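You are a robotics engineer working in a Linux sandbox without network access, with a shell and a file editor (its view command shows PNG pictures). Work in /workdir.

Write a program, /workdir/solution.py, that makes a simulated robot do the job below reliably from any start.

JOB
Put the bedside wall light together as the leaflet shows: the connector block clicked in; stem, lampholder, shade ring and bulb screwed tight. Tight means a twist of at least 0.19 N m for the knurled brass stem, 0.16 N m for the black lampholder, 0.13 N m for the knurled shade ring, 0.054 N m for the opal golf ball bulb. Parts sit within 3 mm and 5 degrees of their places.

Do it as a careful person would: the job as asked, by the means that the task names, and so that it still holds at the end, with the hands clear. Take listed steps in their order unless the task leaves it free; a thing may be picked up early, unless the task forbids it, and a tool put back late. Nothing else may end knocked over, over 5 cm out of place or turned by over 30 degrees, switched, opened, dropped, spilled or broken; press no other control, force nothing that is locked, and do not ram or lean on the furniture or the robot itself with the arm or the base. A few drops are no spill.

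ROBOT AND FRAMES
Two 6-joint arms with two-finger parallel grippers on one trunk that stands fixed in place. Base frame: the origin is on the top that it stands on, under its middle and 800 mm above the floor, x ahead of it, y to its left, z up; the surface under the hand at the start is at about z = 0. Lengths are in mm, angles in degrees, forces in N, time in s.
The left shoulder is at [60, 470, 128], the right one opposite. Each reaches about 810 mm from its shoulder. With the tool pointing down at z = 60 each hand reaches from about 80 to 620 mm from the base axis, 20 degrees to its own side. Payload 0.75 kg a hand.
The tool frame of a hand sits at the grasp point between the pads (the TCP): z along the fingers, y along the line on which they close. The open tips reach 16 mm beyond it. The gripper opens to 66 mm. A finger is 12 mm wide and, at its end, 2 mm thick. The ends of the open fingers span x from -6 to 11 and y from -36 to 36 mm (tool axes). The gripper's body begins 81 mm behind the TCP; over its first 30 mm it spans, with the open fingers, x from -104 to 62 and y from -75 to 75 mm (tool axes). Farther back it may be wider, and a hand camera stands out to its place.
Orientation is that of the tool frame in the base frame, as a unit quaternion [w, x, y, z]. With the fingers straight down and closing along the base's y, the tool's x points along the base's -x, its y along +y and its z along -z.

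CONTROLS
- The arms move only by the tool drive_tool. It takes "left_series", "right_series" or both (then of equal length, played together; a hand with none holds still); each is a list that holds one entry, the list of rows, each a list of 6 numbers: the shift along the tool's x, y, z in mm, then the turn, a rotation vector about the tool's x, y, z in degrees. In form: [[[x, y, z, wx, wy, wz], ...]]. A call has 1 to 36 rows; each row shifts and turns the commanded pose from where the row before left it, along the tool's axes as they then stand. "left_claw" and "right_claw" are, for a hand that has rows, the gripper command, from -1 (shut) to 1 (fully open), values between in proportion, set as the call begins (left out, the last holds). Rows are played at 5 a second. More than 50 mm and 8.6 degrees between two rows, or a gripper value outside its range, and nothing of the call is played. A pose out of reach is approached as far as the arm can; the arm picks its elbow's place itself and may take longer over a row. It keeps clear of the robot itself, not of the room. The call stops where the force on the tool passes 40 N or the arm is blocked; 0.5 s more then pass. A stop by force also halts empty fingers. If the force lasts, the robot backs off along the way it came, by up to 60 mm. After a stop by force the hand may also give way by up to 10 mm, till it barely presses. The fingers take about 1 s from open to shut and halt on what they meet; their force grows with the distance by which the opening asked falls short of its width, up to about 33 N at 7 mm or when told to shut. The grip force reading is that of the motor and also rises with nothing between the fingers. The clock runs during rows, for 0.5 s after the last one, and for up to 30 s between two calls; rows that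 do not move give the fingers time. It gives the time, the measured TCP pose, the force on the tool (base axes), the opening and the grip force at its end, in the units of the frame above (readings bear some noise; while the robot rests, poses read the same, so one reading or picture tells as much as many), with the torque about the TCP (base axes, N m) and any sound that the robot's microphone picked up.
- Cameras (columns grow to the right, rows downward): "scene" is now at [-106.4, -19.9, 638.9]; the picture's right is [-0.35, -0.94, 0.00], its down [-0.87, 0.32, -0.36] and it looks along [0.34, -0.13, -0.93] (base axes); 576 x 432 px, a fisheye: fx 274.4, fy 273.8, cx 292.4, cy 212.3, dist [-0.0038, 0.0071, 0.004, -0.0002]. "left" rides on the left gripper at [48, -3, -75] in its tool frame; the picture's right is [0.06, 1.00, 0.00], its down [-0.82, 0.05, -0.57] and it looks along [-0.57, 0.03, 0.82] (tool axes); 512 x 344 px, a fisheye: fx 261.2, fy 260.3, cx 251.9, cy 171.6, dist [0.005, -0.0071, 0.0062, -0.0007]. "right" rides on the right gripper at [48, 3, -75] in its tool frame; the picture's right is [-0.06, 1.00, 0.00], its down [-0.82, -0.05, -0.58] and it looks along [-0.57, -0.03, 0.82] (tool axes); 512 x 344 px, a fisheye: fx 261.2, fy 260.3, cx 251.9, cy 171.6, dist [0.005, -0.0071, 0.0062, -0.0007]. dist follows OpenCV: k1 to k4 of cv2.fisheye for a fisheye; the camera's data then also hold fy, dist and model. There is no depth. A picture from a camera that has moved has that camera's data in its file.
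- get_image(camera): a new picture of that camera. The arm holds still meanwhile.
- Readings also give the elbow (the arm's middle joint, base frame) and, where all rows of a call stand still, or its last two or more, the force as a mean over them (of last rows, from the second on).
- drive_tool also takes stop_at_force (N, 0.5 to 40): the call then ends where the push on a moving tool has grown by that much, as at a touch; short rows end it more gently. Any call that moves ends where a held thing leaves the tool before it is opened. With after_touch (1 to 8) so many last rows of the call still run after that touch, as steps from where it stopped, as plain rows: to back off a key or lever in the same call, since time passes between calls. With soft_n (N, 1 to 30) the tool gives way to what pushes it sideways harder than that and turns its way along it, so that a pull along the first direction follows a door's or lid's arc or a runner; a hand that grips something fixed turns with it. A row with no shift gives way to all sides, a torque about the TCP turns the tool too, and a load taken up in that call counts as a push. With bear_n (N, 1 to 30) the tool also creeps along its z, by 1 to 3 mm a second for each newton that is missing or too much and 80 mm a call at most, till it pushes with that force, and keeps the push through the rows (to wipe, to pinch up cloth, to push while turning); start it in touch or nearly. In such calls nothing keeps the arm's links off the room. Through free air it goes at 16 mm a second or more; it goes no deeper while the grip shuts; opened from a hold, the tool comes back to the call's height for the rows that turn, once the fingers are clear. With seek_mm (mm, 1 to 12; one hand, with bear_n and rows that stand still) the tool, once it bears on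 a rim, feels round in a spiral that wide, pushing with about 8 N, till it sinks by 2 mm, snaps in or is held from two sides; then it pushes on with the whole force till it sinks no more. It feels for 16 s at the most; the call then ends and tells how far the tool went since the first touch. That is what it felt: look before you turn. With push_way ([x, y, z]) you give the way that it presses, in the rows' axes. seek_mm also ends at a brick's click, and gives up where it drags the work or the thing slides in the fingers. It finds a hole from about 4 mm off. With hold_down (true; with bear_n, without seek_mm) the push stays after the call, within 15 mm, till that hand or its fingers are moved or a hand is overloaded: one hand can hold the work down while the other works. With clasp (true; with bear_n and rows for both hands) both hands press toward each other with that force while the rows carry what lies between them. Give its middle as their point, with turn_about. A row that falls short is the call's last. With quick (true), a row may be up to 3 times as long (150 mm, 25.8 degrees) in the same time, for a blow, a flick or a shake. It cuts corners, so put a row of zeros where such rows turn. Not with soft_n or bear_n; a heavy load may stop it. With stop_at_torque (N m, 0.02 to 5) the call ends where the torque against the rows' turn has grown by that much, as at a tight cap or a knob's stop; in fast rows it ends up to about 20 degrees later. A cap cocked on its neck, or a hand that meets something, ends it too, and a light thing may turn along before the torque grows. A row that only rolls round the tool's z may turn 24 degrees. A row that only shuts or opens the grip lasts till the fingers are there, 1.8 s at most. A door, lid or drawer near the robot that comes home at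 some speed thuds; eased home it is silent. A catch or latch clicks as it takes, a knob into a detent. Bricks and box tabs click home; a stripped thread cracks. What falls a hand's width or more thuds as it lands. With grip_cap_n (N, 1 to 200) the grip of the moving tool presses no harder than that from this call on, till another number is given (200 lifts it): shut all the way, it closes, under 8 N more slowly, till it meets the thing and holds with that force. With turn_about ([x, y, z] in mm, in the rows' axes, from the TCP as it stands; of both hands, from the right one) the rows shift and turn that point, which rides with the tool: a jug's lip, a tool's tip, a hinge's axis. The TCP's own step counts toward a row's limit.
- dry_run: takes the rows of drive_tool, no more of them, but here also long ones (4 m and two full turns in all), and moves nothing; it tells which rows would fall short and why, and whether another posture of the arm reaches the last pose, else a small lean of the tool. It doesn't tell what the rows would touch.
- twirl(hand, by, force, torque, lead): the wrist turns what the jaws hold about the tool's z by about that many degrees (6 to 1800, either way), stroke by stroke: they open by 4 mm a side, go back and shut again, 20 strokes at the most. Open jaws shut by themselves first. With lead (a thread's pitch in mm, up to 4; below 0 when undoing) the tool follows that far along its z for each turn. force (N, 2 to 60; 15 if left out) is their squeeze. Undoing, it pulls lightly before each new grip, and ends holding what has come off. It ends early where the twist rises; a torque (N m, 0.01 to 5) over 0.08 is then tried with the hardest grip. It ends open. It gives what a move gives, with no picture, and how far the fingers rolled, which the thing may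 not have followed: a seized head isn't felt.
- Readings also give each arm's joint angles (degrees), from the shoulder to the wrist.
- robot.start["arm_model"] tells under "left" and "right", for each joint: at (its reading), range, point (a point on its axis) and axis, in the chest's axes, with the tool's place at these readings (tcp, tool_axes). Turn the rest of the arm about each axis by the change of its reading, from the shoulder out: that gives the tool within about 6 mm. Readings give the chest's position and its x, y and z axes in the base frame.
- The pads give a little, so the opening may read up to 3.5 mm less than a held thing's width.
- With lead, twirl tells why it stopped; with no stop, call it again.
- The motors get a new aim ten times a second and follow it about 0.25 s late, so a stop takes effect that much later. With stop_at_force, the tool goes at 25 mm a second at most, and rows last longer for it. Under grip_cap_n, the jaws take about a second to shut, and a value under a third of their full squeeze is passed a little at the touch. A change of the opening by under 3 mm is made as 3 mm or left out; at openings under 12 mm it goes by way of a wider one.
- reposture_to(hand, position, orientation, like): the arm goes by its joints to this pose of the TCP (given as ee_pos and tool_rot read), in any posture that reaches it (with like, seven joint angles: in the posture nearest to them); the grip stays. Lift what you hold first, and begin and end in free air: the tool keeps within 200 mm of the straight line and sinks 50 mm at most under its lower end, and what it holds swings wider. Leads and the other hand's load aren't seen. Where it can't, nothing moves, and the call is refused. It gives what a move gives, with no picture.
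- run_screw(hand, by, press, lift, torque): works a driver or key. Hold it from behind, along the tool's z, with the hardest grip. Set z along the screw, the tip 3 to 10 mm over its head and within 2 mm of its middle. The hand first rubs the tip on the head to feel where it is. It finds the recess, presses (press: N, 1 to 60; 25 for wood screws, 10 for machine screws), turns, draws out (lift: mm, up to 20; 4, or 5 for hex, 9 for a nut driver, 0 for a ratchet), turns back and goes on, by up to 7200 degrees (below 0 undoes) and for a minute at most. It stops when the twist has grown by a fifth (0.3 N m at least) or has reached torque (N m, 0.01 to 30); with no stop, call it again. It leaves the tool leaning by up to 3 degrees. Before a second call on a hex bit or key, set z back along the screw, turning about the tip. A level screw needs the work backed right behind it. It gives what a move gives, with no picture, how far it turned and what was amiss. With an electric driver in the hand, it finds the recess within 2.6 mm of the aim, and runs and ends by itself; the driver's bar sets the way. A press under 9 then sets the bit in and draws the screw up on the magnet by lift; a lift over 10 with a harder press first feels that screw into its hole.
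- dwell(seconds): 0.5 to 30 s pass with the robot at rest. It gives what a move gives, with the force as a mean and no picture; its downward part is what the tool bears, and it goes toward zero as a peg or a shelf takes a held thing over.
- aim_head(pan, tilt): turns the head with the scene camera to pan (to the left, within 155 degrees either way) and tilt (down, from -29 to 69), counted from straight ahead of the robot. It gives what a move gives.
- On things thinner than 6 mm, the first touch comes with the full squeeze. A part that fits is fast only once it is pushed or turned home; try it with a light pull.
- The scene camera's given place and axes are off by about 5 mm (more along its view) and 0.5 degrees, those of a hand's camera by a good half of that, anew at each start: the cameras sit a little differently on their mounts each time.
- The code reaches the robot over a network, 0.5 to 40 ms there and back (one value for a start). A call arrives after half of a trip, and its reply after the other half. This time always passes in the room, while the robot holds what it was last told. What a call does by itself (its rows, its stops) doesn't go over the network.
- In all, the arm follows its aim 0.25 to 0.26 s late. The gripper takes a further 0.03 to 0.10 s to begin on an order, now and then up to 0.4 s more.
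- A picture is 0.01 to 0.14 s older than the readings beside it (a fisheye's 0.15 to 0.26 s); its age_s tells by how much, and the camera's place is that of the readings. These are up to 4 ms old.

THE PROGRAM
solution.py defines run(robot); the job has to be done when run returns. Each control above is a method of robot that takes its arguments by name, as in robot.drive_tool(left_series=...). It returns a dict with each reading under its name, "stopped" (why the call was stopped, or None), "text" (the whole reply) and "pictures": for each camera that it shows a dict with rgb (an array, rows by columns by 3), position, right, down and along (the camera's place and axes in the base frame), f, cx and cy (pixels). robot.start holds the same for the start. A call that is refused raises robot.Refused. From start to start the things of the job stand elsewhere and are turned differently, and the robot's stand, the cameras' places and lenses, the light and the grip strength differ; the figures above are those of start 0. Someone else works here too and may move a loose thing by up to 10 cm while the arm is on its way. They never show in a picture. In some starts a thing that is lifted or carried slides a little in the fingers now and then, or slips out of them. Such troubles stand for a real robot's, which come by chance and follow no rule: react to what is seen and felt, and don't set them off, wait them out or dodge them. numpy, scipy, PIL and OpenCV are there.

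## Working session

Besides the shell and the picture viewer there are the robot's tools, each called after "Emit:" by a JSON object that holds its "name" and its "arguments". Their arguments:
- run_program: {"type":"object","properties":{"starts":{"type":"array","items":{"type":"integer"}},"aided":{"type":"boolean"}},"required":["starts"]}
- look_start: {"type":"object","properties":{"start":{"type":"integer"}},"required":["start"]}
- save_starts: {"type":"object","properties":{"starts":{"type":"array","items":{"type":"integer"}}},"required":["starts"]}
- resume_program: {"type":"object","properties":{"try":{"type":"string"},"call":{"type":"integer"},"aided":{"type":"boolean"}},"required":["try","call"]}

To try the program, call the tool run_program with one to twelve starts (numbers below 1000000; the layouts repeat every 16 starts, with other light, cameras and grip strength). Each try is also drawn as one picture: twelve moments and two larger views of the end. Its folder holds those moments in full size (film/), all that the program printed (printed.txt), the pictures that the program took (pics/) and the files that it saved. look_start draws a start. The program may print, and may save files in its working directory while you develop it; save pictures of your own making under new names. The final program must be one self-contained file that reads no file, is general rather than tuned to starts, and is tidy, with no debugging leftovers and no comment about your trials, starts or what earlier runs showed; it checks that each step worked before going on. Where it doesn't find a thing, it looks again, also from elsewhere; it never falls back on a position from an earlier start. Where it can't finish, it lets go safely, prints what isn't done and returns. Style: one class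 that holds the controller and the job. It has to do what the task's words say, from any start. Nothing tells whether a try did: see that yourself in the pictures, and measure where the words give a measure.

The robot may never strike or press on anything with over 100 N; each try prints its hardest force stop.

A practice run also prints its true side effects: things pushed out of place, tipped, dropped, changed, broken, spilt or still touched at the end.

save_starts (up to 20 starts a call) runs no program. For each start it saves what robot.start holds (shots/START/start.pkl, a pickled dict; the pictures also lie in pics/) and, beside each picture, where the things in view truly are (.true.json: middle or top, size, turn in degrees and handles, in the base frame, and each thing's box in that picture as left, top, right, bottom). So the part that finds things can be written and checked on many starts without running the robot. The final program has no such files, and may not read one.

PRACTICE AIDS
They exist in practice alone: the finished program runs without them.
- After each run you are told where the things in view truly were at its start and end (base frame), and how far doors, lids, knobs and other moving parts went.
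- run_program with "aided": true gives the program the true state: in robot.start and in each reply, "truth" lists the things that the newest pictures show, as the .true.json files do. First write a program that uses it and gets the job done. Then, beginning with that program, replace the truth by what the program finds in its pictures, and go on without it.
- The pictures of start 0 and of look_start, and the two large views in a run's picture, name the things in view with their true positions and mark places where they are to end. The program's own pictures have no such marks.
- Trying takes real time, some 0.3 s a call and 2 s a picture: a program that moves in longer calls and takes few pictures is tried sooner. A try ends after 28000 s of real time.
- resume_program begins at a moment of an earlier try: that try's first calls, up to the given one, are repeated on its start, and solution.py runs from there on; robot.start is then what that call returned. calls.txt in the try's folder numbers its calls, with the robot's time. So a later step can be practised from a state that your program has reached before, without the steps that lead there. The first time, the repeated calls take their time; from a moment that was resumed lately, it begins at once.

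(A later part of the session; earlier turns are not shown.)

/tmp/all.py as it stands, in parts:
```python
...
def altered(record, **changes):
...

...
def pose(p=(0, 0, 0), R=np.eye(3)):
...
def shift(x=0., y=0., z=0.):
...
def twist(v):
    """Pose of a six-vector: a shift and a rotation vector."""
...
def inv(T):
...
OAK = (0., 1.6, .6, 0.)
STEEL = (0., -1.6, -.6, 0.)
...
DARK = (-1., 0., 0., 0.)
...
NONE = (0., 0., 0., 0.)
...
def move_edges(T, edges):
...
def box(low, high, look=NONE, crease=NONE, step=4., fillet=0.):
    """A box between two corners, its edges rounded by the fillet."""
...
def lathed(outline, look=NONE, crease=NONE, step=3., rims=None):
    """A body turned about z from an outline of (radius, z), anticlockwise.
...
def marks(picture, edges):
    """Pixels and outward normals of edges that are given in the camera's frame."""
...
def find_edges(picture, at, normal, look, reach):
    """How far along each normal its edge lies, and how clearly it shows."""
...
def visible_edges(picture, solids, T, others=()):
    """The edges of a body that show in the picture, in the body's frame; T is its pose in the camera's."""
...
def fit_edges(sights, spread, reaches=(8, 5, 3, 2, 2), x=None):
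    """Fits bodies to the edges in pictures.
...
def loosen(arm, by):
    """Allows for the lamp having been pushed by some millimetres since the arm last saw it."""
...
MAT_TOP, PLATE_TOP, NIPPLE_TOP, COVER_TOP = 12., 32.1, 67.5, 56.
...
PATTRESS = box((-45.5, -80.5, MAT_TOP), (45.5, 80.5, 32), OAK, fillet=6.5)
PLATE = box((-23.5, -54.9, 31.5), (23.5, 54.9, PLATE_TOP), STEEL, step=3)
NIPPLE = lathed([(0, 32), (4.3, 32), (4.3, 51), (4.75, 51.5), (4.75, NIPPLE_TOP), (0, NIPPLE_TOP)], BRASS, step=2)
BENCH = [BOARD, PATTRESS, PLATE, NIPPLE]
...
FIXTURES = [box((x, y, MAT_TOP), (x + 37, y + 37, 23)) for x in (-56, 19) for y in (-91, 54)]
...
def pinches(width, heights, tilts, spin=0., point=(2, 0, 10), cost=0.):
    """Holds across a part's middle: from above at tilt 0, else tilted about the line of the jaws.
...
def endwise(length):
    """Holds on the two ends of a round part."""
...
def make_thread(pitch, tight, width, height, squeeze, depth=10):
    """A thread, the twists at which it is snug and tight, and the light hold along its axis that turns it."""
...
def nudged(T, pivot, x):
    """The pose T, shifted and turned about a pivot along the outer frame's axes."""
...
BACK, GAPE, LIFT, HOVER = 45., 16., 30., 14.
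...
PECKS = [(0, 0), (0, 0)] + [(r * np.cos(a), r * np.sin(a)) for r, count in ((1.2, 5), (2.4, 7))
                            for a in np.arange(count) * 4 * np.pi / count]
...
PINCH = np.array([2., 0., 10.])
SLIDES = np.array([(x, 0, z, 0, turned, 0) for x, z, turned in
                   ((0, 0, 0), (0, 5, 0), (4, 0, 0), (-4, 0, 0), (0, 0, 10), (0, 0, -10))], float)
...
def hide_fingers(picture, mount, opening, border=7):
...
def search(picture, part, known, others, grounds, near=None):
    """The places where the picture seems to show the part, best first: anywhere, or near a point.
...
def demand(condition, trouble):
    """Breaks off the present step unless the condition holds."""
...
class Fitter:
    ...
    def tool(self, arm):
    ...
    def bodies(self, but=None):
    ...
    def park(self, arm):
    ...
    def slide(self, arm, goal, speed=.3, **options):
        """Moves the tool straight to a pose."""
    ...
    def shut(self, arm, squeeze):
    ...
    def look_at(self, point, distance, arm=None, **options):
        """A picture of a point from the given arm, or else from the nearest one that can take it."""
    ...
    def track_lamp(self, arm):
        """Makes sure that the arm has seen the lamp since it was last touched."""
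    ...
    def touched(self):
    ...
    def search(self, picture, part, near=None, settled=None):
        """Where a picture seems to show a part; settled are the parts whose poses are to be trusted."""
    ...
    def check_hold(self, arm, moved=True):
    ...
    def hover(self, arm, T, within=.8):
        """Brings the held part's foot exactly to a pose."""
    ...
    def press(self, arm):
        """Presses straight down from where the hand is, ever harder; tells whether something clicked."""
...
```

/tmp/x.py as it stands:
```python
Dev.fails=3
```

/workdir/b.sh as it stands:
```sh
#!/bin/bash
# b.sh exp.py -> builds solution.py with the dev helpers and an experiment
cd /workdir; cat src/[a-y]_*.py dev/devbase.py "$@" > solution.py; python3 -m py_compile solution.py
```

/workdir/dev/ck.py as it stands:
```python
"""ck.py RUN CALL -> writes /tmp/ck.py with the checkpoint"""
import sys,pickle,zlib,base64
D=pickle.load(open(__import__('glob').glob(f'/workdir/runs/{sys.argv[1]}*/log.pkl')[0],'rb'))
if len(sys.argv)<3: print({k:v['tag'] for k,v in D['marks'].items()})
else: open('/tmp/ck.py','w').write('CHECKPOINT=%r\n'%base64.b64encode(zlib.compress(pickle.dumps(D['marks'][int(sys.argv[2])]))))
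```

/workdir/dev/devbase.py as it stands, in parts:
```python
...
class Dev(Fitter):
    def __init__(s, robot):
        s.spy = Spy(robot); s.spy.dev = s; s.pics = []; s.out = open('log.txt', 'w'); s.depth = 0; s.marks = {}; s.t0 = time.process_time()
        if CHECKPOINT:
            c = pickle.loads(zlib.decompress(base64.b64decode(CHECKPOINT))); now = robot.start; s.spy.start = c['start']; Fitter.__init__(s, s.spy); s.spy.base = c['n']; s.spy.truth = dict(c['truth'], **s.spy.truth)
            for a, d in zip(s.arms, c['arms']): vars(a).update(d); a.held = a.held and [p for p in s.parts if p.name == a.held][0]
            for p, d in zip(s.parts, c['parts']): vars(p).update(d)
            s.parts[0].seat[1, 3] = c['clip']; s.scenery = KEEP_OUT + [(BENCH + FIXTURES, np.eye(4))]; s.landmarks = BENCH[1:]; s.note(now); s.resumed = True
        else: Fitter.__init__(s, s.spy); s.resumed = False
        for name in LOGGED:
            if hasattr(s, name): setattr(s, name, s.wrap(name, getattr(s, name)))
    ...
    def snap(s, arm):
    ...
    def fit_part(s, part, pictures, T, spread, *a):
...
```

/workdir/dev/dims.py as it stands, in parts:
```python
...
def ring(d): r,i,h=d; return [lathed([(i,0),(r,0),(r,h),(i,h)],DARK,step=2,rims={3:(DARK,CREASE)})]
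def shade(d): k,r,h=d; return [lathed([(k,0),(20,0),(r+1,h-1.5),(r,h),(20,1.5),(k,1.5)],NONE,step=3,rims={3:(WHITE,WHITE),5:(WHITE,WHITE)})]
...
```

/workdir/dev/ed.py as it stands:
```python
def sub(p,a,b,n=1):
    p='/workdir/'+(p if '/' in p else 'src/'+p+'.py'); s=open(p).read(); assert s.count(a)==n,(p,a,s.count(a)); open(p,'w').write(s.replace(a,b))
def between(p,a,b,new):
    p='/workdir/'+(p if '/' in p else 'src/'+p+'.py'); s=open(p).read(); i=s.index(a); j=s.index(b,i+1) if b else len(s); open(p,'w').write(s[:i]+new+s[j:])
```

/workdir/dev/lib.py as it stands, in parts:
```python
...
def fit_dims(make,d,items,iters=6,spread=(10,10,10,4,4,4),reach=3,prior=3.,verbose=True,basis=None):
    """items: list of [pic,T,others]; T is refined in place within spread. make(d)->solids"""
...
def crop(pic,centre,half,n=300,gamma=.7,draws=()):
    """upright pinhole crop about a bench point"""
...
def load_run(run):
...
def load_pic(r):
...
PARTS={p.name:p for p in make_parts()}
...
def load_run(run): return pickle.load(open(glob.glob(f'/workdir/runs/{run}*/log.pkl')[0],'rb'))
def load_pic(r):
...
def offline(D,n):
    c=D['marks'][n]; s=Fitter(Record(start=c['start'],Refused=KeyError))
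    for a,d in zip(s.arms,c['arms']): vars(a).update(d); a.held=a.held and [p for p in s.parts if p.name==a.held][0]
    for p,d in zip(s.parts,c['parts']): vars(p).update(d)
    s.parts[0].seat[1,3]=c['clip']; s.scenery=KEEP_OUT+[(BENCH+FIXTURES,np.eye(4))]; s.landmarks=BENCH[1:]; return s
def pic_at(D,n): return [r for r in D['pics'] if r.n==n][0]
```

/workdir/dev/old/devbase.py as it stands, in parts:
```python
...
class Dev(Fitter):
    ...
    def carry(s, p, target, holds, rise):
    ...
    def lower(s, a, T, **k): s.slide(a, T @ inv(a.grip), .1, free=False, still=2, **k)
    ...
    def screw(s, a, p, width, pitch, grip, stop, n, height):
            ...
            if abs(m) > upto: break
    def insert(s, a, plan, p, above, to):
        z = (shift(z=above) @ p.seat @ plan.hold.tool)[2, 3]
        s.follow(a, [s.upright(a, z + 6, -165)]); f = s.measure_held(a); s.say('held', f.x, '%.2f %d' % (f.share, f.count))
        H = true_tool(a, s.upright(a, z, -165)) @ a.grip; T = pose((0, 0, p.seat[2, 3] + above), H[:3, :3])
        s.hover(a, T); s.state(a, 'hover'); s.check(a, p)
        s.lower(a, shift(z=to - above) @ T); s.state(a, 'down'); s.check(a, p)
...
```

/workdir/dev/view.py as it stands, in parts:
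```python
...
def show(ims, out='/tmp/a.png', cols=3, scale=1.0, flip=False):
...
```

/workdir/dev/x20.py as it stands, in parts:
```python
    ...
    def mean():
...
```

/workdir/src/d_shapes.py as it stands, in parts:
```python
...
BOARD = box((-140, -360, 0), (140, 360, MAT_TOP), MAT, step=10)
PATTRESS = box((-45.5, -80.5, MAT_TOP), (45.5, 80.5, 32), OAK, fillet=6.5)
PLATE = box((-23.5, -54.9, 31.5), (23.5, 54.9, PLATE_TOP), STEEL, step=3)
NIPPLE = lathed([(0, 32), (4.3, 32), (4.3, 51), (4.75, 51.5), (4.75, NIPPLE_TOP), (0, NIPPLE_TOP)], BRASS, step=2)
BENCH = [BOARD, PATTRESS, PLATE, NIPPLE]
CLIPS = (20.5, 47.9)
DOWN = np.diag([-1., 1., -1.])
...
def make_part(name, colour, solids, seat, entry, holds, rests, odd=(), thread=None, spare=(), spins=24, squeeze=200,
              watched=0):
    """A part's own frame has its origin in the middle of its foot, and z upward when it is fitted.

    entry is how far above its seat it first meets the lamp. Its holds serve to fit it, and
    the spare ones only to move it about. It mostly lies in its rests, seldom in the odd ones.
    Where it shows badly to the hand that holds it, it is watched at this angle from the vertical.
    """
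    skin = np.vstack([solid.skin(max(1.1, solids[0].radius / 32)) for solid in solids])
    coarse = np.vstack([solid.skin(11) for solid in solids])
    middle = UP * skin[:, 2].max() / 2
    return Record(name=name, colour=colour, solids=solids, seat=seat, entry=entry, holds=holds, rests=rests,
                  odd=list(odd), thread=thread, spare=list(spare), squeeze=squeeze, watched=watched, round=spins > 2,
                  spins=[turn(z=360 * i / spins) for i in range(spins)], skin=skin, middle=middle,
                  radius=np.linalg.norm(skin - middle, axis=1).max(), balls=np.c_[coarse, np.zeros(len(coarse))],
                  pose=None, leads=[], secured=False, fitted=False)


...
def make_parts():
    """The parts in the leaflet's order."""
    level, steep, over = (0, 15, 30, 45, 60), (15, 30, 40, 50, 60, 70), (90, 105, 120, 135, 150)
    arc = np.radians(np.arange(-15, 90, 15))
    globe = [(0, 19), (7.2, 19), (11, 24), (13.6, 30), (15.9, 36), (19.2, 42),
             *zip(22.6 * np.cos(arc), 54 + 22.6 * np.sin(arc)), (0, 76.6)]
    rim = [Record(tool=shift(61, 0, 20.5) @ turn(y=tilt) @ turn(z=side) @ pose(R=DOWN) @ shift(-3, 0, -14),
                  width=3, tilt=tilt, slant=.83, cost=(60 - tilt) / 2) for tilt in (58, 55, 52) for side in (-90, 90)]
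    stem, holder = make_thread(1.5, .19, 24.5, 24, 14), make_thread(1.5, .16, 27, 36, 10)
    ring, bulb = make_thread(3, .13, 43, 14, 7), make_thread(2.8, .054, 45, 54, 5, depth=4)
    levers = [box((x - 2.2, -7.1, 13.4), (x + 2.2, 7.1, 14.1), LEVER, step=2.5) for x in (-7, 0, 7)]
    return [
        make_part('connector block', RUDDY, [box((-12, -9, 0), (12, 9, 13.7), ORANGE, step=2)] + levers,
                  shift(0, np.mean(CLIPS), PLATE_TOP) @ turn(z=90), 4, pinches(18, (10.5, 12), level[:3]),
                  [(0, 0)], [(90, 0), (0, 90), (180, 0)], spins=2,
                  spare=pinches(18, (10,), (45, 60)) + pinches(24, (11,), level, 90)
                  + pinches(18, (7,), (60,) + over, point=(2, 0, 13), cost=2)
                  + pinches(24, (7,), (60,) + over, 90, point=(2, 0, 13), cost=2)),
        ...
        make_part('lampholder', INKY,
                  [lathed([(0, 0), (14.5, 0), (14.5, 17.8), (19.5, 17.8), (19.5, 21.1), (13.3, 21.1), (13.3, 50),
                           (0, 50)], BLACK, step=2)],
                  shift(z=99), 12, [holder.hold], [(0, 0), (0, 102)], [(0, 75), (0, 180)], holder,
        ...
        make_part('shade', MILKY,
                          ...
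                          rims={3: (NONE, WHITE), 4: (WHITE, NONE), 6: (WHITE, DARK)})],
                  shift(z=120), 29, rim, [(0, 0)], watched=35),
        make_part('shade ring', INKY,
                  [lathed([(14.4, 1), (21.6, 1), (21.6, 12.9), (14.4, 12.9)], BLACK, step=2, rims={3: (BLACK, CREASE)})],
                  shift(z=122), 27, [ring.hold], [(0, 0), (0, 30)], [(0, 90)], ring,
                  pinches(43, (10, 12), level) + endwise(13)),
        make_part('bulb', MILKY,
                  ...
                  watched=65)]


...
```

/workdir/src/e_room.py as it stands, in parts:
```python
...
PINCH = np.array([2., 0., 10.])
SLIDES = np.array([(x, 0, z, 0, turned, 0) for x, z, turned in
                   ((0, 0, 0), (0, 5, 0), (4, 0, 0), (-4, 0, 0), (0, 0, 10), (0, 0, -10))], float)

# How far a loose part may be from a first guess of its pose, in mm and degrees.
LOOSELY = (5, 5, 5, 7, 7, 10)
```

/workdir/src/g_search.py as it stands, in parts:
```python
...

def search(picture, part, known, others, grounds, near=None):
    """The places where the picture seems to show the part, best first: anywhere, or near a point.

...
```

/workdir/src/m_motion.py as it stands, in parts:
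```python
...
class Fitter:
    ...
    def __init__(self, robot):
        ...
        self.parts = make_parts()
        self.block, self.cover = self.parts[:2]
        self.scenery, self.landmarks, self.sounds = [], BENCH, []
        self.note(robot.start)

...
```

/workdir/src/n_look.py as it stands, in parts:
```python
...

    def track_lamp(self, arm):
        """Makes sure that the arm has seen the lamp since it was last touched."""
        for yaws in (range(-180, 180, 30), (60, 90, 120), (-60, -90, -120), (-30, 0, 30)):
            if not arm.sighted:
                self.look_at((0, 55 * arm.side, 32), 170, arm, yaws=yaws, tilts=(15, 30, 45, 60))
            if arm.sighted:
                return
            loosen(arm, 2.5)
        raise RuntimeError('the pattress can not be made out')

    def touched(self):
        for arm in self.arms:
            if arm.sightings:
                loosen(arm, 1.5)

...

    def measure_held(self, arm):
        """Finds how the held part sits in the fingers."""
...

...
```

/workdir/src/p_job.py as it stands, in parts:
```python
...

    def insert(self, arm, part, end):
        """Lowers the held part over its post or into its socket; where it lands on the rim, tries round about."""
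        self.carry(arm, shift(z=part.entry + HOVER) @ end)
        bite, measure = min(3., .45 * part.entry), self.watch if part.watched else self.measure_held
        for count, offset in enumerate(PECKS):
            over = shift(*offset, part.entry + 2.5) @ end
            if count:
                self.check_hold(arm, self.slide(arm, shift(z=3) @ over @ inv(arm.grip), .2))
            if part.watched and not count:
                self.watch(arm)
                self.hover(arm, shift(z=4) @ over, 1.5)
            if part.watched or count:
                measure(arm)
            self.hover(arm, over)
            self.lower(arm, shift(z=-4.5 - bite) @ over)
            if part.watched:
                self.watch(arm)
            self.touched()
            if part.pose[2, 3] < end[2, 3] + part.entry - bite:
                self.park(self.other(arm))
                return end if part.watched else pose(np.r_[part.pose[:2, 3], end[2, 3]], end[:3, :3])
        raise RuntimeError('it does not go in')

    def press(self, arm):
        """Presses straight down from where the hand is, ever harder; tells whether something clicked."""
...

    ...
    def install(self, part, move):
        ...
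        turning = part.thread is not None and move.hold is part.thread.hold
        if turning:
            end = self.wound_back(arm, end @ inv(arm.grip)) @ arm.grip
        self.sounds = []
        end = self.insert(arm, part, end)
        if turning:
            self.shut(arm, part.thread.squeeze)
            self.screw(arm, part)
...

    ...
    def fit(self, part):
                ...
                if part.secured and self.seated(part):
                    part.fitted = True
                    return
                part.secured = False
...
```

View /tmp/a.png

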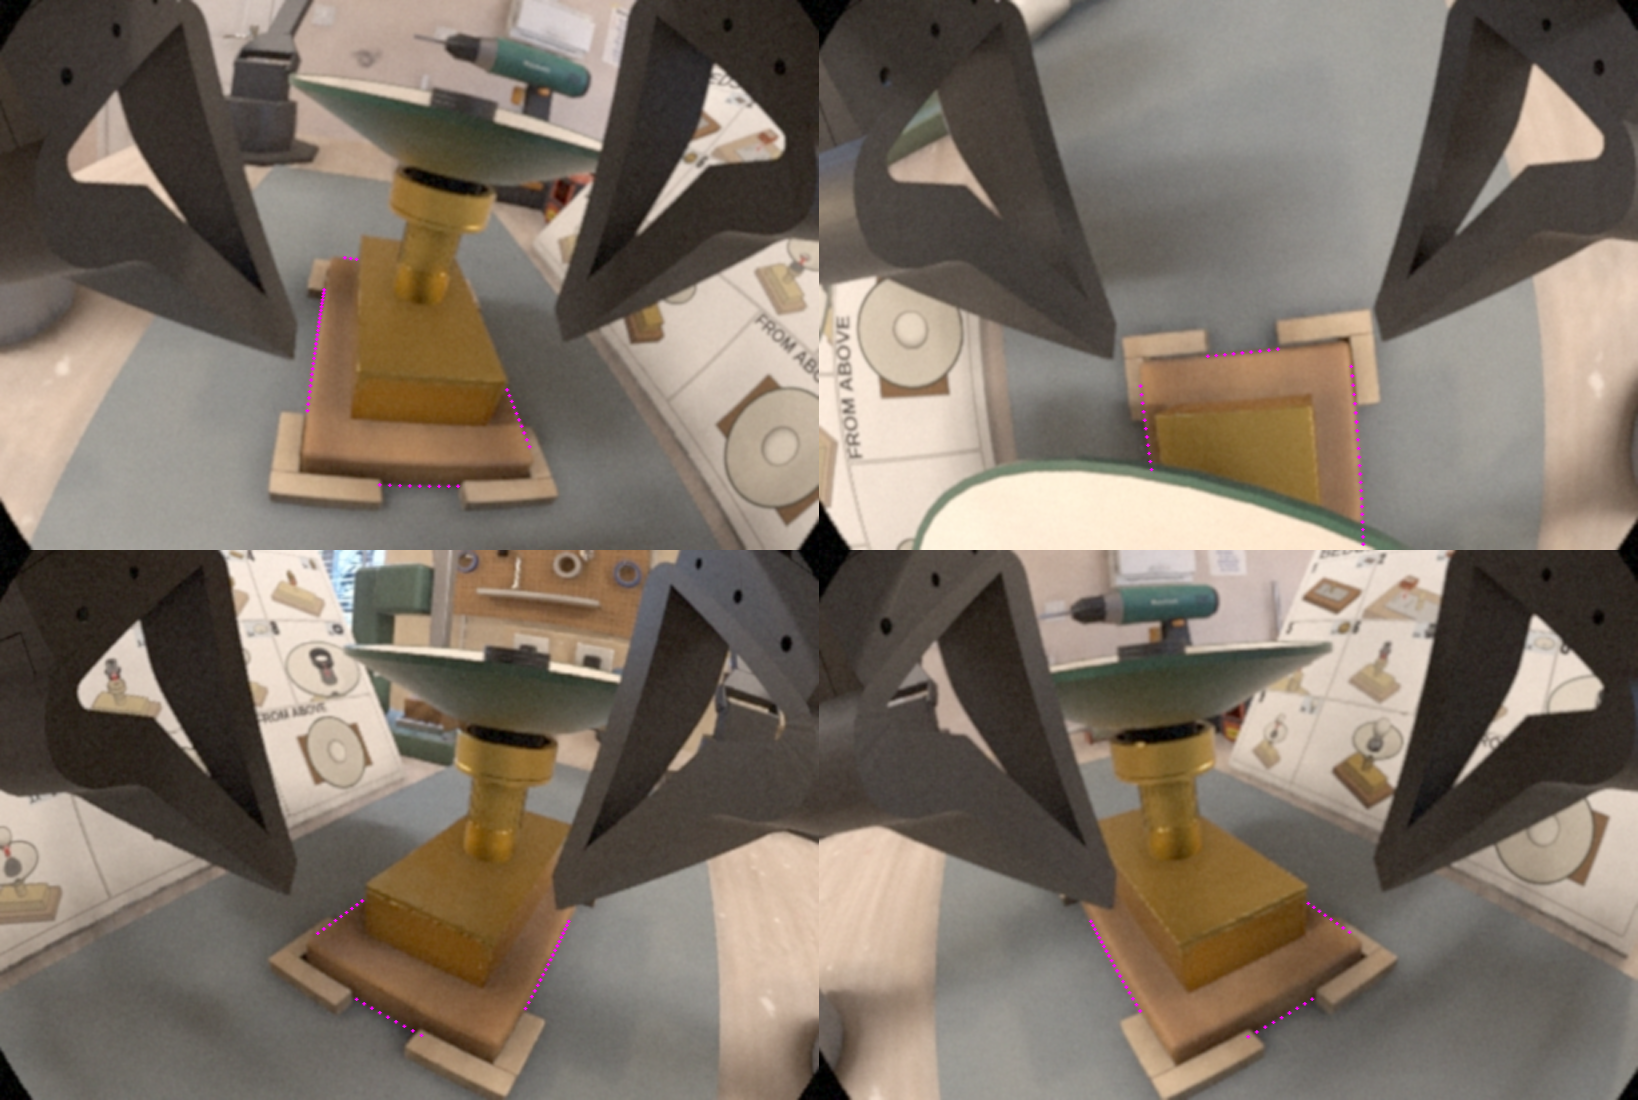

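```bash
cd /workdir && cat > /tmp/t.py <<'E'
exec(open('dev/lib.py').read())
rows=[]; ims=[]
for run in ('021_start0','021_start1','021_start5','021_start8'):
    D=load_run(run)
    for r in D['pics']:
        if r.hand=='scene' or 'brass cover' in r.fitted or r.sightings<3 or r.held: continue
        p=load_pic(r); view=inv(p.pose)
        if np.linalg.norm(p.pose[:3,3])>300: continue
        oth=[(PARTS[k].solids,view@T) for k,T in r.poses.items() if T is not None]+[(FIXTURES,view)]
        f=fit_edges([(p,[PLATE,NIPPLE],lambda x:view@twist(x),oth)],(1,1,.3,.05,.05,.3),(3,2,2))
        if f.share<.6 or f.count<60: continue
        T=view@twist(f.x); eye=inv(T)[:3,3]
        e=visible_edges(p,[PATTRESS],T,oth); at,nn=marks(p,move_edges(T,e)); o,c=find_edges(p,at,nn,e[:,9:],4)
        d=np.linalg.norm(e[:,:3]-eye,axis=1)
        for end in (0,1):
            for sg in (-1,1):
                m=(np.abs(e[:,3+(1-end)])>.9)&(np.sign(e[:,end])==sg)&(c>.6)
                if m.sum()>=5:
                    k=e[m].mean(0); ang=np.degrees(np.arctan2(sg*(eye[end]-k[end]),eye[2]-k[2]))
                    dist=np.hypot(eye[end]-k[end],eye[2]-k[2])
                    rows.append((end,ang,np.median(o[m]*d[m]/260),int(run[-1])))
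rows=np.array(rows)
for end in (0,1):
    print('ends' if end else 'sides')
    for a in range(-60,60,10):
        m=(rows[:,0]==end)&(rows[:,1]>=a)&(rows[:,1]<a+10)
        if m.any(): print('  ',a+5,m.sum(),'%.2f +- %.2f'%(rows[m,2].mean(),rows[m,2].std()))
D=load_run('023')
ims=[crop(load_pic(pic_at(D,n)),c,30,500,.6) for n,c in ((409,(0,-80,20)),(444,(0,-80,20)),(525,(-40,-75,20)))]
show(ims,cols=3)
E
python3 /tmp/t.py
```

```text
sides
   -55 2 -0.32 +- 0.02
   -45 8 -0.22 +- 0.11
   -35 9 0.03 +- 0.05
   -25 9 -0.00 +- 0.13
   -15 17 0.04 +- 0.17
   -5 12 0.13 +- 0.22
   5 9 -0.32 +- 0.14
   15 6 0.51 +- 0.14
   25 4 0.81 +- 0.30
   45 1 1.45 +- 0.00
ends
   -55 17 -0.30 +- 0.08
   -45 3 -0.30 +- 0.06
   -35 13 -0.07 +- 0.06
   -5 8 0.33 +- 0.16
   5 1 0.28 +- 0.00
   15 8 0.40 +- 0.17
   45 3 0.98 +- 0.45
   55 2 0.50 +- 0.27
```

View /tmp/a.png

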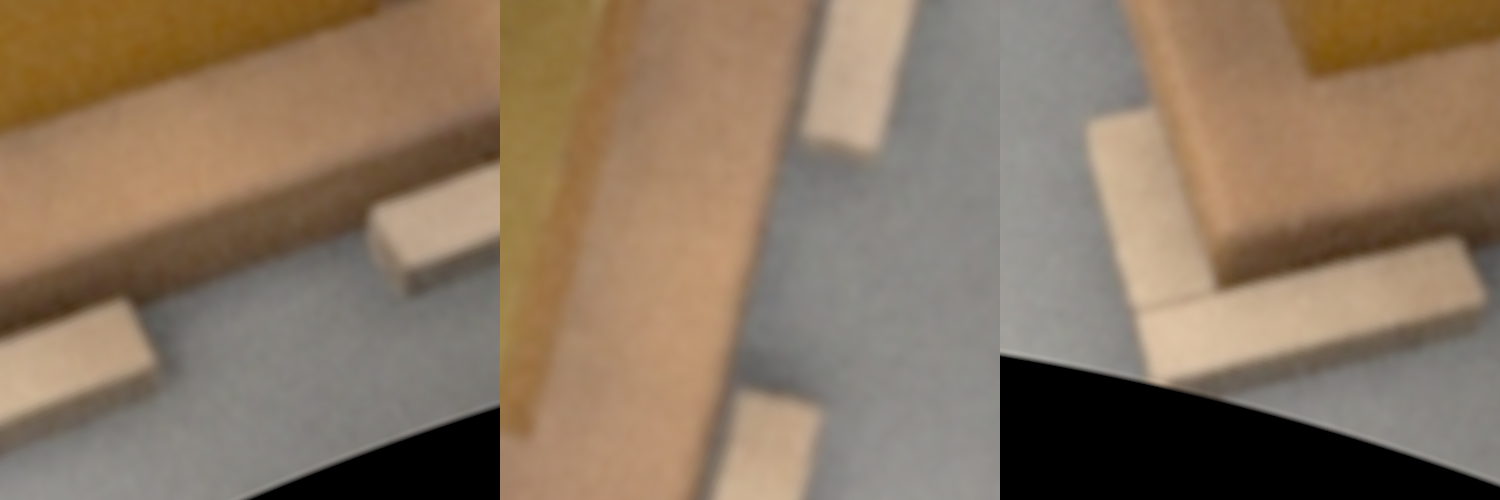

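```bash
cd /workdir && cat > /tmp/t.py <<'E'
exec(open('dev/lib.py').read())
items=[]
for run in ('021_start0','021_start1','021_start5','021_start8'):
    D=load_run(run)
    for r in D['pics']:
        if r.hand=='scene' or 'brass cover' in r.fitted or r.sightings<2 or r.held: continue
        p=load_pic(r); view=inv(p.pose)
        if np.linalg.norm(p.pose[:3,3])>280: continue
        oth=[(PARTS[k].solids,view@T) for k,T in r.poses.items() if T is not None]+[(FIXTURES,view)]
        f=fit_edges([(p,BENCH[1:],lambda x:view@twist(x),oth)],(1,1,.3,.05,.05,.3),(3,2,2))
        if f.share>.6 and f.count>120: items.append([p,view@twist(f.x),oth])
print(len(items))
mk=lambda d:[box((-d[0],-d[1],MAT_TOP),(d[0],d[1],d[2]),OAK,fillet=d[3]),box((-d[4],-d[5],d[6]),(d[4],d[5],d[7]),STEEL,step=3),NIPPLE]
d=fit_dims(mk,[45.51,80.61,30.21,3.81,23.51,54.91,30.51,32.11],items,iters=5,spread=(1,1,.3,.1,.1,.3),prior=1.)
E
time python3 /tmp/t.py
```

```text
48
[45.32 80.33 30.48  3.51 23.66 54.94 31.68 32.09] sd [0.04 0.07 0.16 0.27 0.02 0.04 0.1  0.08] share 0.88 0.81
real	0m7.510s
user	0m7.344s
sys	0m0.274s
```

```bash
cd /workdir && cat > /tmp/t.py <<'E'
import re,glob
for f in sorted(glob.glob('runs/0*/log.txt')):
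    prev=None
    for l in open(f):
        if '> pick' in l: prev=None
        m=re.search(r'measure_held (fit\((\S+) of (\d+) x\[(.*?)\]\))? ?(.*?): mine.*?ERR(\(stale\))? \[(.*?)\] t(\d+).*grip <\[(.*?)\] t(\S+)',l)
        if m:
            g=[float(v) for v in m[9].split()]+[float(m[10])]; e=[float(v) for v in m[7].split()]
            if prev and max(abs(a-b) for a,b in zip(g,prev))>3 or (max(map(abs,e))>3 and not m[6]): print(f.split('/')[1],l.split()[0],m[5],m[2],m[3],'prev',prev,'grip',g,'err',e)
            prev=g
        if 'left the tool' in l: print(f.split('/')[1],l.strip()[:120])
E
python3 /tmp/t.py | cut -c1-190
```

```text
009_start0 204 picked [ 0.06 -0.24 -0.11  0.41 -0.42 -0.03] 0.64 l [-97.8   57.3   72.42] part [-98.25  59.77  38.3 ] tilt 0.9 o 8.
014_start0 328  610     !! stopped in row 9 (left hand): the held thing left the tool; the commanded pose is now the measured one |
017_start0 210  407     !! stopped in row 22 (left hand): the held thing left the tool; the commanded pose is now the measured one 
017_start0 210  414    - stroke stopped in row 22 (left hand): the held thing left the tool; the commanded pose  [l [ 2.2 -1.8 89.4
017_start1 184  295     !! stopped in row 27 (left hand): the held thing left the tool; the commanded pose is now the measured one 
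017_start1 381  638     !! stopped in row 15 (right hand): the held thing left the tool; the commanded pose is now the measured one
017_start1 381  644    - stroke stopped in row 15 (right hand): the held thing left the tool; the commanded pose [r [-11.9   4.4  8
017_start3 214  414     !! stopped in row 16 (left hand): the held thing left the tool; the commanded pose is now the measured one 
017_start3 214  418    - stroke stopped in row 16 (left hand): the held thing left the tool; the commanded pose  [l [13.5  8.4 89.0
017_start6 57 connector block 0.87 58 prev [2.4, -0.3, 20.6, 179.3] grip [1.5, 0.2, 20.8, 174.8] err [0.6, -0.8, -0.1]
017_start6 191  406     !! stopped in row 1 (left hand): the held thing left the tool; the commanded pose is now the measured one |
021_start1 96 brass cover 0.86 67 prev [-1.4, -0.1, 25.1, 165.6] grip [2.2, -0.3, 29.2, 168.7] err [1.0, -0.2, 1.1]
021_start1 323 lampholder 0.81 31 prev [-24.5, 0.4, 31.7, 130.6] grip [-23.8, 0.6, 32.0, 131.3] err [0.8, -1.8, 3.8]
021_start5 239  404   !! stopped in row 7 (left hand): the held thing left the tool; the commanded pose is now the measured one | N
021_start5 417 lampholder 0.70 88 prev None grip [-16.0, 0.1, 0.9, 59.9] err [3.1, -1.2, 0.1]
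021_start8 328 lampholder 0.60 43 prev None grip [0.4, 0.0, 44.4, 179.3] err [-0.3, 0.9, 3.4]
021_start8 331 lampholder 0.77 42 prev [0.4, 0.0, 44.4, 179.3] grip [-0.8, 0.7, 48.1, 179.0] err [-0.9, 0.2, 0.5]
022_start0 385 shade 0.57 90 prev None grip [4.9, -13.9, 85.3, 121.7] err [4.8, -4.3, -3.6]
022_start0 387 shade 0.58 91 prev [4.9, -13.9, 85.3, 121.7] grip [4.7, -13.8, 85.3, 121.4] err [5.8, 2.8, -2.4]
022_start0 484 shade 0.67 92 prev None grip [-1.5, 13.8, 85.5, 119.5] err [9.2, 0.7, -1.3]
022_start0 488 shade 0.63 91 prev [-1.5, 13.8, 85.5, 119.5] grip [-6.3, 12.8, 86.2, 118.2] err [3.8, -1.1, -1.0]
022_start0 540 shade 0.63 88 prev [2.4, 13.7, 77.5, 119.2] grip [2.4, 13.9, 77.5, 119.4] err [-3.2, 2.0, -1.2]
022_start0 550 shade 0.64 88 prev [2.4, 14.1, 77.5, 119.5] grip [2.5, 14.2, 77.5, 119.6] err [-4.1, 1.1, -0.7]
022_start0 565 shade 0.63 87 prev [3.2, 14.3, 77.5, 119.8] grip [3.4, 13.8, 77.4, 119.2] err [-3.5, 2.3, -1.2]
022_start0 582 shade 0.63 88 prev [3.8, 14.1, 77.5, 119.6] grip [3.9, 13.8, 77.4, 119.2] err [-3.3, 2.7, -0.6]
022_start0 599 shade 0.65 88 prev [4.1, 14.0, 77.4, 119.4] grip [4.4, 13.8, 77.4, 119.3] err [-2.6, 3.1, -2.3]
022_start0 658 shade 0.59 92 prev None grip [3.3, -14.2, 87.4, 121.4] err [-1.7, 8.4, -6.0]
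022_start0 659 1221     !! stopped in row 7 (right hand): the held thing left the tool; the commanded pose is now the measured one 
023_start0 573 bulb None None prev [-51.4, -0.0, 9.0, 95.0] grip [-49.5, -2.3, 12.3, 96.0] err [2.7, -3.7, -2.2]
023_start0 595 bulb None None prev None grip [-52.8, 0.2, 4.6, 90.2] err [-1.8, 3.3, 12.2]
023_start0 597 bulb None None prev [-52.8, 0.2, 4.6, 90.2] grip [-52.8, 0.2, 4.6, 90.2] err [4.1, 0.1, 12.5]
```

```bash
cd /workdir && cat > /tmp/e.py <<'E'
exec(open('dev/ed.py').read())
sub('d_shapes','box((-45.5, -80.5, MAT_TOP), (45.5, 80.5, 32), OAK, fillet=6.5)','box((-45.3, -80.35, MAT_TOP), (45.3, 80.35, 30.5), OAK, fillet=3.5)')
sub('d_shapes','box((-23.5, -54.9, 31.5), (23.5, 54.9, PLATE_TOP), STEEL, step=3)','box((-23.65, -54.95, 31.6), (23.65, 54.95, PLATE_TOP), STEEL, step=3)')
sub('d_shapes','''CLIPS = (20.5''','''
# What stands out of the shade: the lampholder's barrel, and later that with the ring on it.
BARREL = lathed([(0, 122), (13.6, 122), (13.6, 149), (0, 149)], DARK, step=1.5, rims={1: (NONE, NONE)})
COLLAR = lathed([(0, 123.3), (21.65, 123.3), (21.65, 135.1), (13.6, 135.1), (13.6, 149), (0, 149)], DARK, step=1.5)
CLIPS = (20.5''')
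sub('d_shapes','watched=0):','watched=0, landmarks=()):')
sub('d_shapes','''it is watched at this angle from the vertical.
''','''it is watched at this angle from the vertical.
    Its landmarks show where the lamp is once it has been fitted.
''')
sub('d_shapes','watched=watched, round','watched=watched,\n                  landmarks=BENCH[1:] + list(landmarks), round')
sub('d_shapes','[(0, 0)], watched=35)','[(0, 0)], watched=35, landmarks=[BARREL])')
sub('d_shapes','''shift(z=122), 27, [ring.hold], [(0, 0), (0, 30)], [(0, 90)], ring,
                  pinches(43, (10, 12), level) + endwise(13)),''','''shift(z=122.2), 27, [ring.hold], [(0, 0), (0, 30)], [(0, 90)], ring,
                  pinches(43, (10, 12), level) + endwise(13), landmarks=[COLLAR]),''')
sub('d_shapes','make_thread(3, .13, 43, 14, 7)','make_thread(2.3, .13, 43, 14, 7)')
between('e_room','SLIDES = ','# How far a loose','''SLIDES = np.array([(x, 0, z, 0, turned, 0) for x, z, turned in ((0, 0, 0), (0, 5, 0), (0, 10, 0), (4, 0, 0), (-4, 0, 0),
                                                                (8, 2, 0), (-8, 2, 0), (0, 0, 10), (0, 0, -10))], float)

''')
sub('m_motion','''        self.block, self.cover = self.parts[:2]
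''','''        self.block, self.cover, _, _, _, self.shade, _, _ = self.parts
''')
between('n_look','    def track_lamp','    def touched','''    def track_lamp(self, arm):
        """Makes sure that the arm has seen the lamp since it was last touched."""
        for count, yaws in enumerate((range(-180, 180, 30), (60, 90, 120), (-60, -90, -120), (-30, 0, 30))):
            if not arm.sighted and self.shade.fitted and count % 2 == 0:
                self.look_at((0, 0, 140), 140, arm, yaws=yaws, slope=35)
            if not arm.sighted:
                self.look_at((0, 55 * arm.side, 32), 170, arm, yaws=yaws, tilts=(15, 30, 45, 60))
            if arm.sighted:
                return
            loosen(arm, 2.5)
        raise RuntimeError('the pattress can not be made out')

''')
between('n_look','    def measure_held',None,'''    def look_on(self, arm):
        """A picture of what one hand holds from the other hand, which stays where it is if it is out already."""
        part, other = arm.held, self.other(arm)
        picture = self.snap(other) if not other.parked else \\
            self.look_at(part.pose[:3, 3], 125 + part.radius, other, tilts=(20, 35, 50, 65), slope=part.watched)
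        demand(picture, 'the other hand can not watch it')
        hide_fingers(picture, inv(self.tool(arm)) @ picture.pose, arm.opening, 4)
        return picture

    def measure_held(self, arm, watched=False):
        """Finds how the held part sits in the fingers; the shade, which they show edge-on, only when watched."""
        part, fit = arm.held, None
        part.pose = self.tool(arm) @ arm.grip
        pictures = ([] if part is self.shade else [self.snap(arm)]) + ([self.look_on(arm)] if watched else [])
        if pictures:
            view = inv(self.tool(arm))
            fit = fit_held(part, [altered(picture, pose=view @ picture.pose) for picture in pictures], arm.grip,
                           [(solids, view @ T) for solids, T in self.bodies(part)])
            demand(fit.share > .25 or fit.count < 12, 'it has slid in the fingers')
            part.pose, arm.grip = inv(view) @ fit.pose, fit.pose
        return fit
''')
sub('g_search','''def search(picture,''','''def fit_held(part, pictures, grip, others):
    """Fits a held part's pose in the tool's frame: near where it was, or else where it has slid to."""
    if part.watched:
        pivot, fit = PINCH, fit_part(part, pictures, grip, (1.5, 1, 1.5, 3, 4, 2), others, (8, 5, 3, 2, 2), PINCH)
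    else:
        pivot, fit = None, fit_part(part, pictures, grip, (.8, .3, .15, .4, 1, .5), others, (3, 2, 2))
    if fit.share < .8:
        spread = (3, 1, 3, 3, 6, 2) if part.watched else (3, .5, 3, 1, 6, 1)
        slid = max((fit_part(part, pictures, nudged(grip, PINCH, x), spread, others, (7, 5, 3, 2, 2), pivot)
                    for x in SLIDES), key=lambda f: f.support)
        if slid.share > fit.share + .15 and slid.support > fit.support + 4:
            return slid
    return fit


def search(picture,''')
between('p_job','    def insert(','    def press(','''    def insert(self, arm, part, end):
        """Lowers the held part over its post or into its socket; where it lands on the rim, tries round about."""
        self.carry(arm, shift(z=part.entry + HOVER) @ end)
        bite = min(3., .45 * part.entry)
        if part.watched:
            self.measure_held(arm, True)
        for count, offset in enumerate(PECKS):
            over = shift(*offset, part.entry + 2.5) @ end
            if count or part.watched:
                self.check_hold(arm, self.slide(arm, shift(z=3.5) @ over @ inv(arm.grip), .2))
                self.measure_held(arm, part.watched)
            self.hover(arm, over)
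            self.lower(arm, shift(z=-4.5 - bite) @ over)
            if part.watched:
                self.measure_held(arm, True)
            self.touched()
            if part.pose[2, 3] < end[2, 3] + part.entry - bite:
                self.park(self.other(arm))
                return end if part.watched else pose(np.r_[part.pose[:2, 3], end[2, 3]], end[:3, :3])
        raise RuntimeError('it does not go in')

''')
sub('p_job','''        if turning:
            self.shut(arm, part.thread.squeeze)
            self.screw(arm, part)
        else:
            self.lower(arm, shift(z=part.entry - 8 if part.thread else -1.5) @ end)
''','''        if not turning or part.pose[2, 3] > end[2, 3] + 10:
            self.lower(arm, shift(z=6.5 if turning else 4.5 if part.thread else -1.5) @ end)
        if turning:
            self.shut(arm, part.thread.squeeze)
            self.screw(arm, part)
        else:
''')
sub('p_job','''                    part.fitted = True
''','''                    part.fitted, self.landmarks = True, part.landmarks
                    part.pose = part.seat if part.thread else part.pose
''')
sub('dev/devbase.py',"s.landmarks = BENCH[1:];","s.landmarks = ([BENCH[1:]] + [p.landmarks for p in s.parts if p.fitted])[-1]; [vars(p).update(pose=p.seat) for p in s.parts if p.fitted and p.thread];")
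sub('dev/lib.py',"s.landmarks=BENCH[1:];","s.landmarks=([BENCH[1:]]+[p.landmarks for p in s.parts if p.fitted])[-1];")
E
python3 /tmp/e.py; python3 dev/ck.py 023; grep -n "calls\|^5[01]" runs/023_start0/calls.txt | head -3; head -3 runs/023_start0/calls.txt; wc -l runs/023_start0/calls.txt
```

```text
{365: 'find shade', 397: 'inspect shade', 401: 'find shade ring', 438: 'inspect shade ring', 509: 'inspect shade ring', 513: 'find bulb', 582: 'find bulb', 607: 'stop'}
50:50 108.7 s get_image
51:51 111.3 s drive_tool
500:500 1040.2 s drive_tool
1 3.3 s drive_tool
2 5.4 s drive_tool
3 6.6 s aim_head
608 runs/023_start0/calls.txt
```

```bash
cd /workdir && python3 dev/ck.py 023_start0 401; ./b.sh /tmp/ck.py /tmp/x.py
```

```text
(no output)
```

Emit:
{"name": "resume_program", "arguments": {"try": "023_start0", "call": 401, "aided": true}}

```text
start 0: the program ran to its end; ended at 1240 s after 199 calls; force stops 0; side effects: none; picture: runs/024_start0/film.png
truly, at the start (base frame, mm): brass wall light cover middle [245.0, 200.0, 25.0], turned -90.0 degrees; brass lampholder cup middle [325.0, 123.0, 20.0], turned -23.0 degrees; enamel dish shade middle [305.0, -205.0, 25.0], turned -90.0 degrees; lever connector block middle [151.0, 187.0, 19.0], turned -117.0 degrees; knurled brass stem middle [154.0, 0.0, 25.0], turned -1.0 degrees; black lampholder middle [361.0, 205.0, 31.0], turned 139.0 degrees; knurled shade ring middle [261.0, -323.0, 19.0], turned -8.0 degrees; opal golf ball bulb middle [370.0, -323.0, 30.0], turned 170.0 degrees; arbor press ram middle [475.0, -330.0, 190.0], slid to -0.0 (shut 0.0, open 40.0); fluted dowel middle [475.0, -330.0, 82.0], slid to 0.0 (shut 0.0, open 25.0); arbor press lever middle [525.0, -378.0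, 308.0], turned to -0.0 degrees (shut 0.0, open 100.0); oak wall light pattress middle [260.0, -10.0, 40.0], turned -90.0 degrees; dowel joint block middle [475.0, -330.0, 50.0], turned -90.0 degrees; wall kit board middle [260.0, -10.0, 14.0], turned -90.0 degrees; bedside wall light leaflet middle [524.0, 12.0, 133.0], turned -90.0 degrees; glue gun switch middle [250.0, -620.0, 149.0], turned to -8.0 degrees (shut -8.0, open 8.0)
truly, at the end (base frame, mm): brass wall light cover middle [259.0, -10.0, 43.0], turned -90.0 degrees; enamel dish shade middle [259.0, -9.0, 132.0], turned -19.0 degrees; knurled brass stem middle [259.0, -9.0, 83.0], turned -174.0 degrees; black lampholder middle [259.0, -9.0, 124.0], turned -21.0 degrees; knurled shade ring middle [259.0, -9.0, 129.0], turned 124.0 degrees; opal golf ball bulb middle [259.0, -9.0, 170.0], turned -58.0 degrees; drill driver chuck middle [337.0, 410.0, 208.0], turned to -0.0 degrees (shut 0.0, open 360.0); glue gun switch middle [250.0, -620.0, 149.0], turned to -8.0 degrees (shut -8.0, open 8.0); oak wall light pattress middle [259.0, -9.0, 40.0], turned -90.0 degrees; glue gun trigger middle [241.0, -604.0, 85.0], slid to -0.0 (shut 0.0, open 12.0); wall kit board middle [260.0, -10.0, 14.0], turned -90.0 degrees
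truly, parts that move: arbor press ram slides from 0 (shut) to 40 (open) mm: -0 at the start, -0 to -0 on the way, -0 at the end; fluted dowel slides from 0 (shut) to 25 (open) mm: 0 at the start, 0 to 0 on the way, 0 at the end; arbor press lever turns from 0 (shut) to 100 (open) degrees: -0 at the start, -0 to -0 on the way, -0 at the end; glue gun switch turns from -8 (shut) to 8 (open) degrees: -8 at the start, -8 to -8 on the way, -8 at the end; drill driver chuck turns from 0 (shut) to 360 (open) degrees: -0 at the start, -0 to -0 on the way, -0 at the end; glue gun trigger slides from 0 (shut) to 12 (open) mm: -0 at the start, -0 to -0 on the way, -0 at the end; spare battery release button slides from 0 (shut) to 4 (open) mm: -0 at the start, -0 to -0 on the way, -0 at the end; laser level switch turns from -8 (shut) to 8 (open) degrees: -8 at the start, -8 to -8 on the way, -8 at the end
connector block: fitted
brass cover: fitted
stem: fitted
cup: fitted
lampholder: fitted
shade: fitted
shade ring: fitted
bulb: fitted
The wall light is put together.
```

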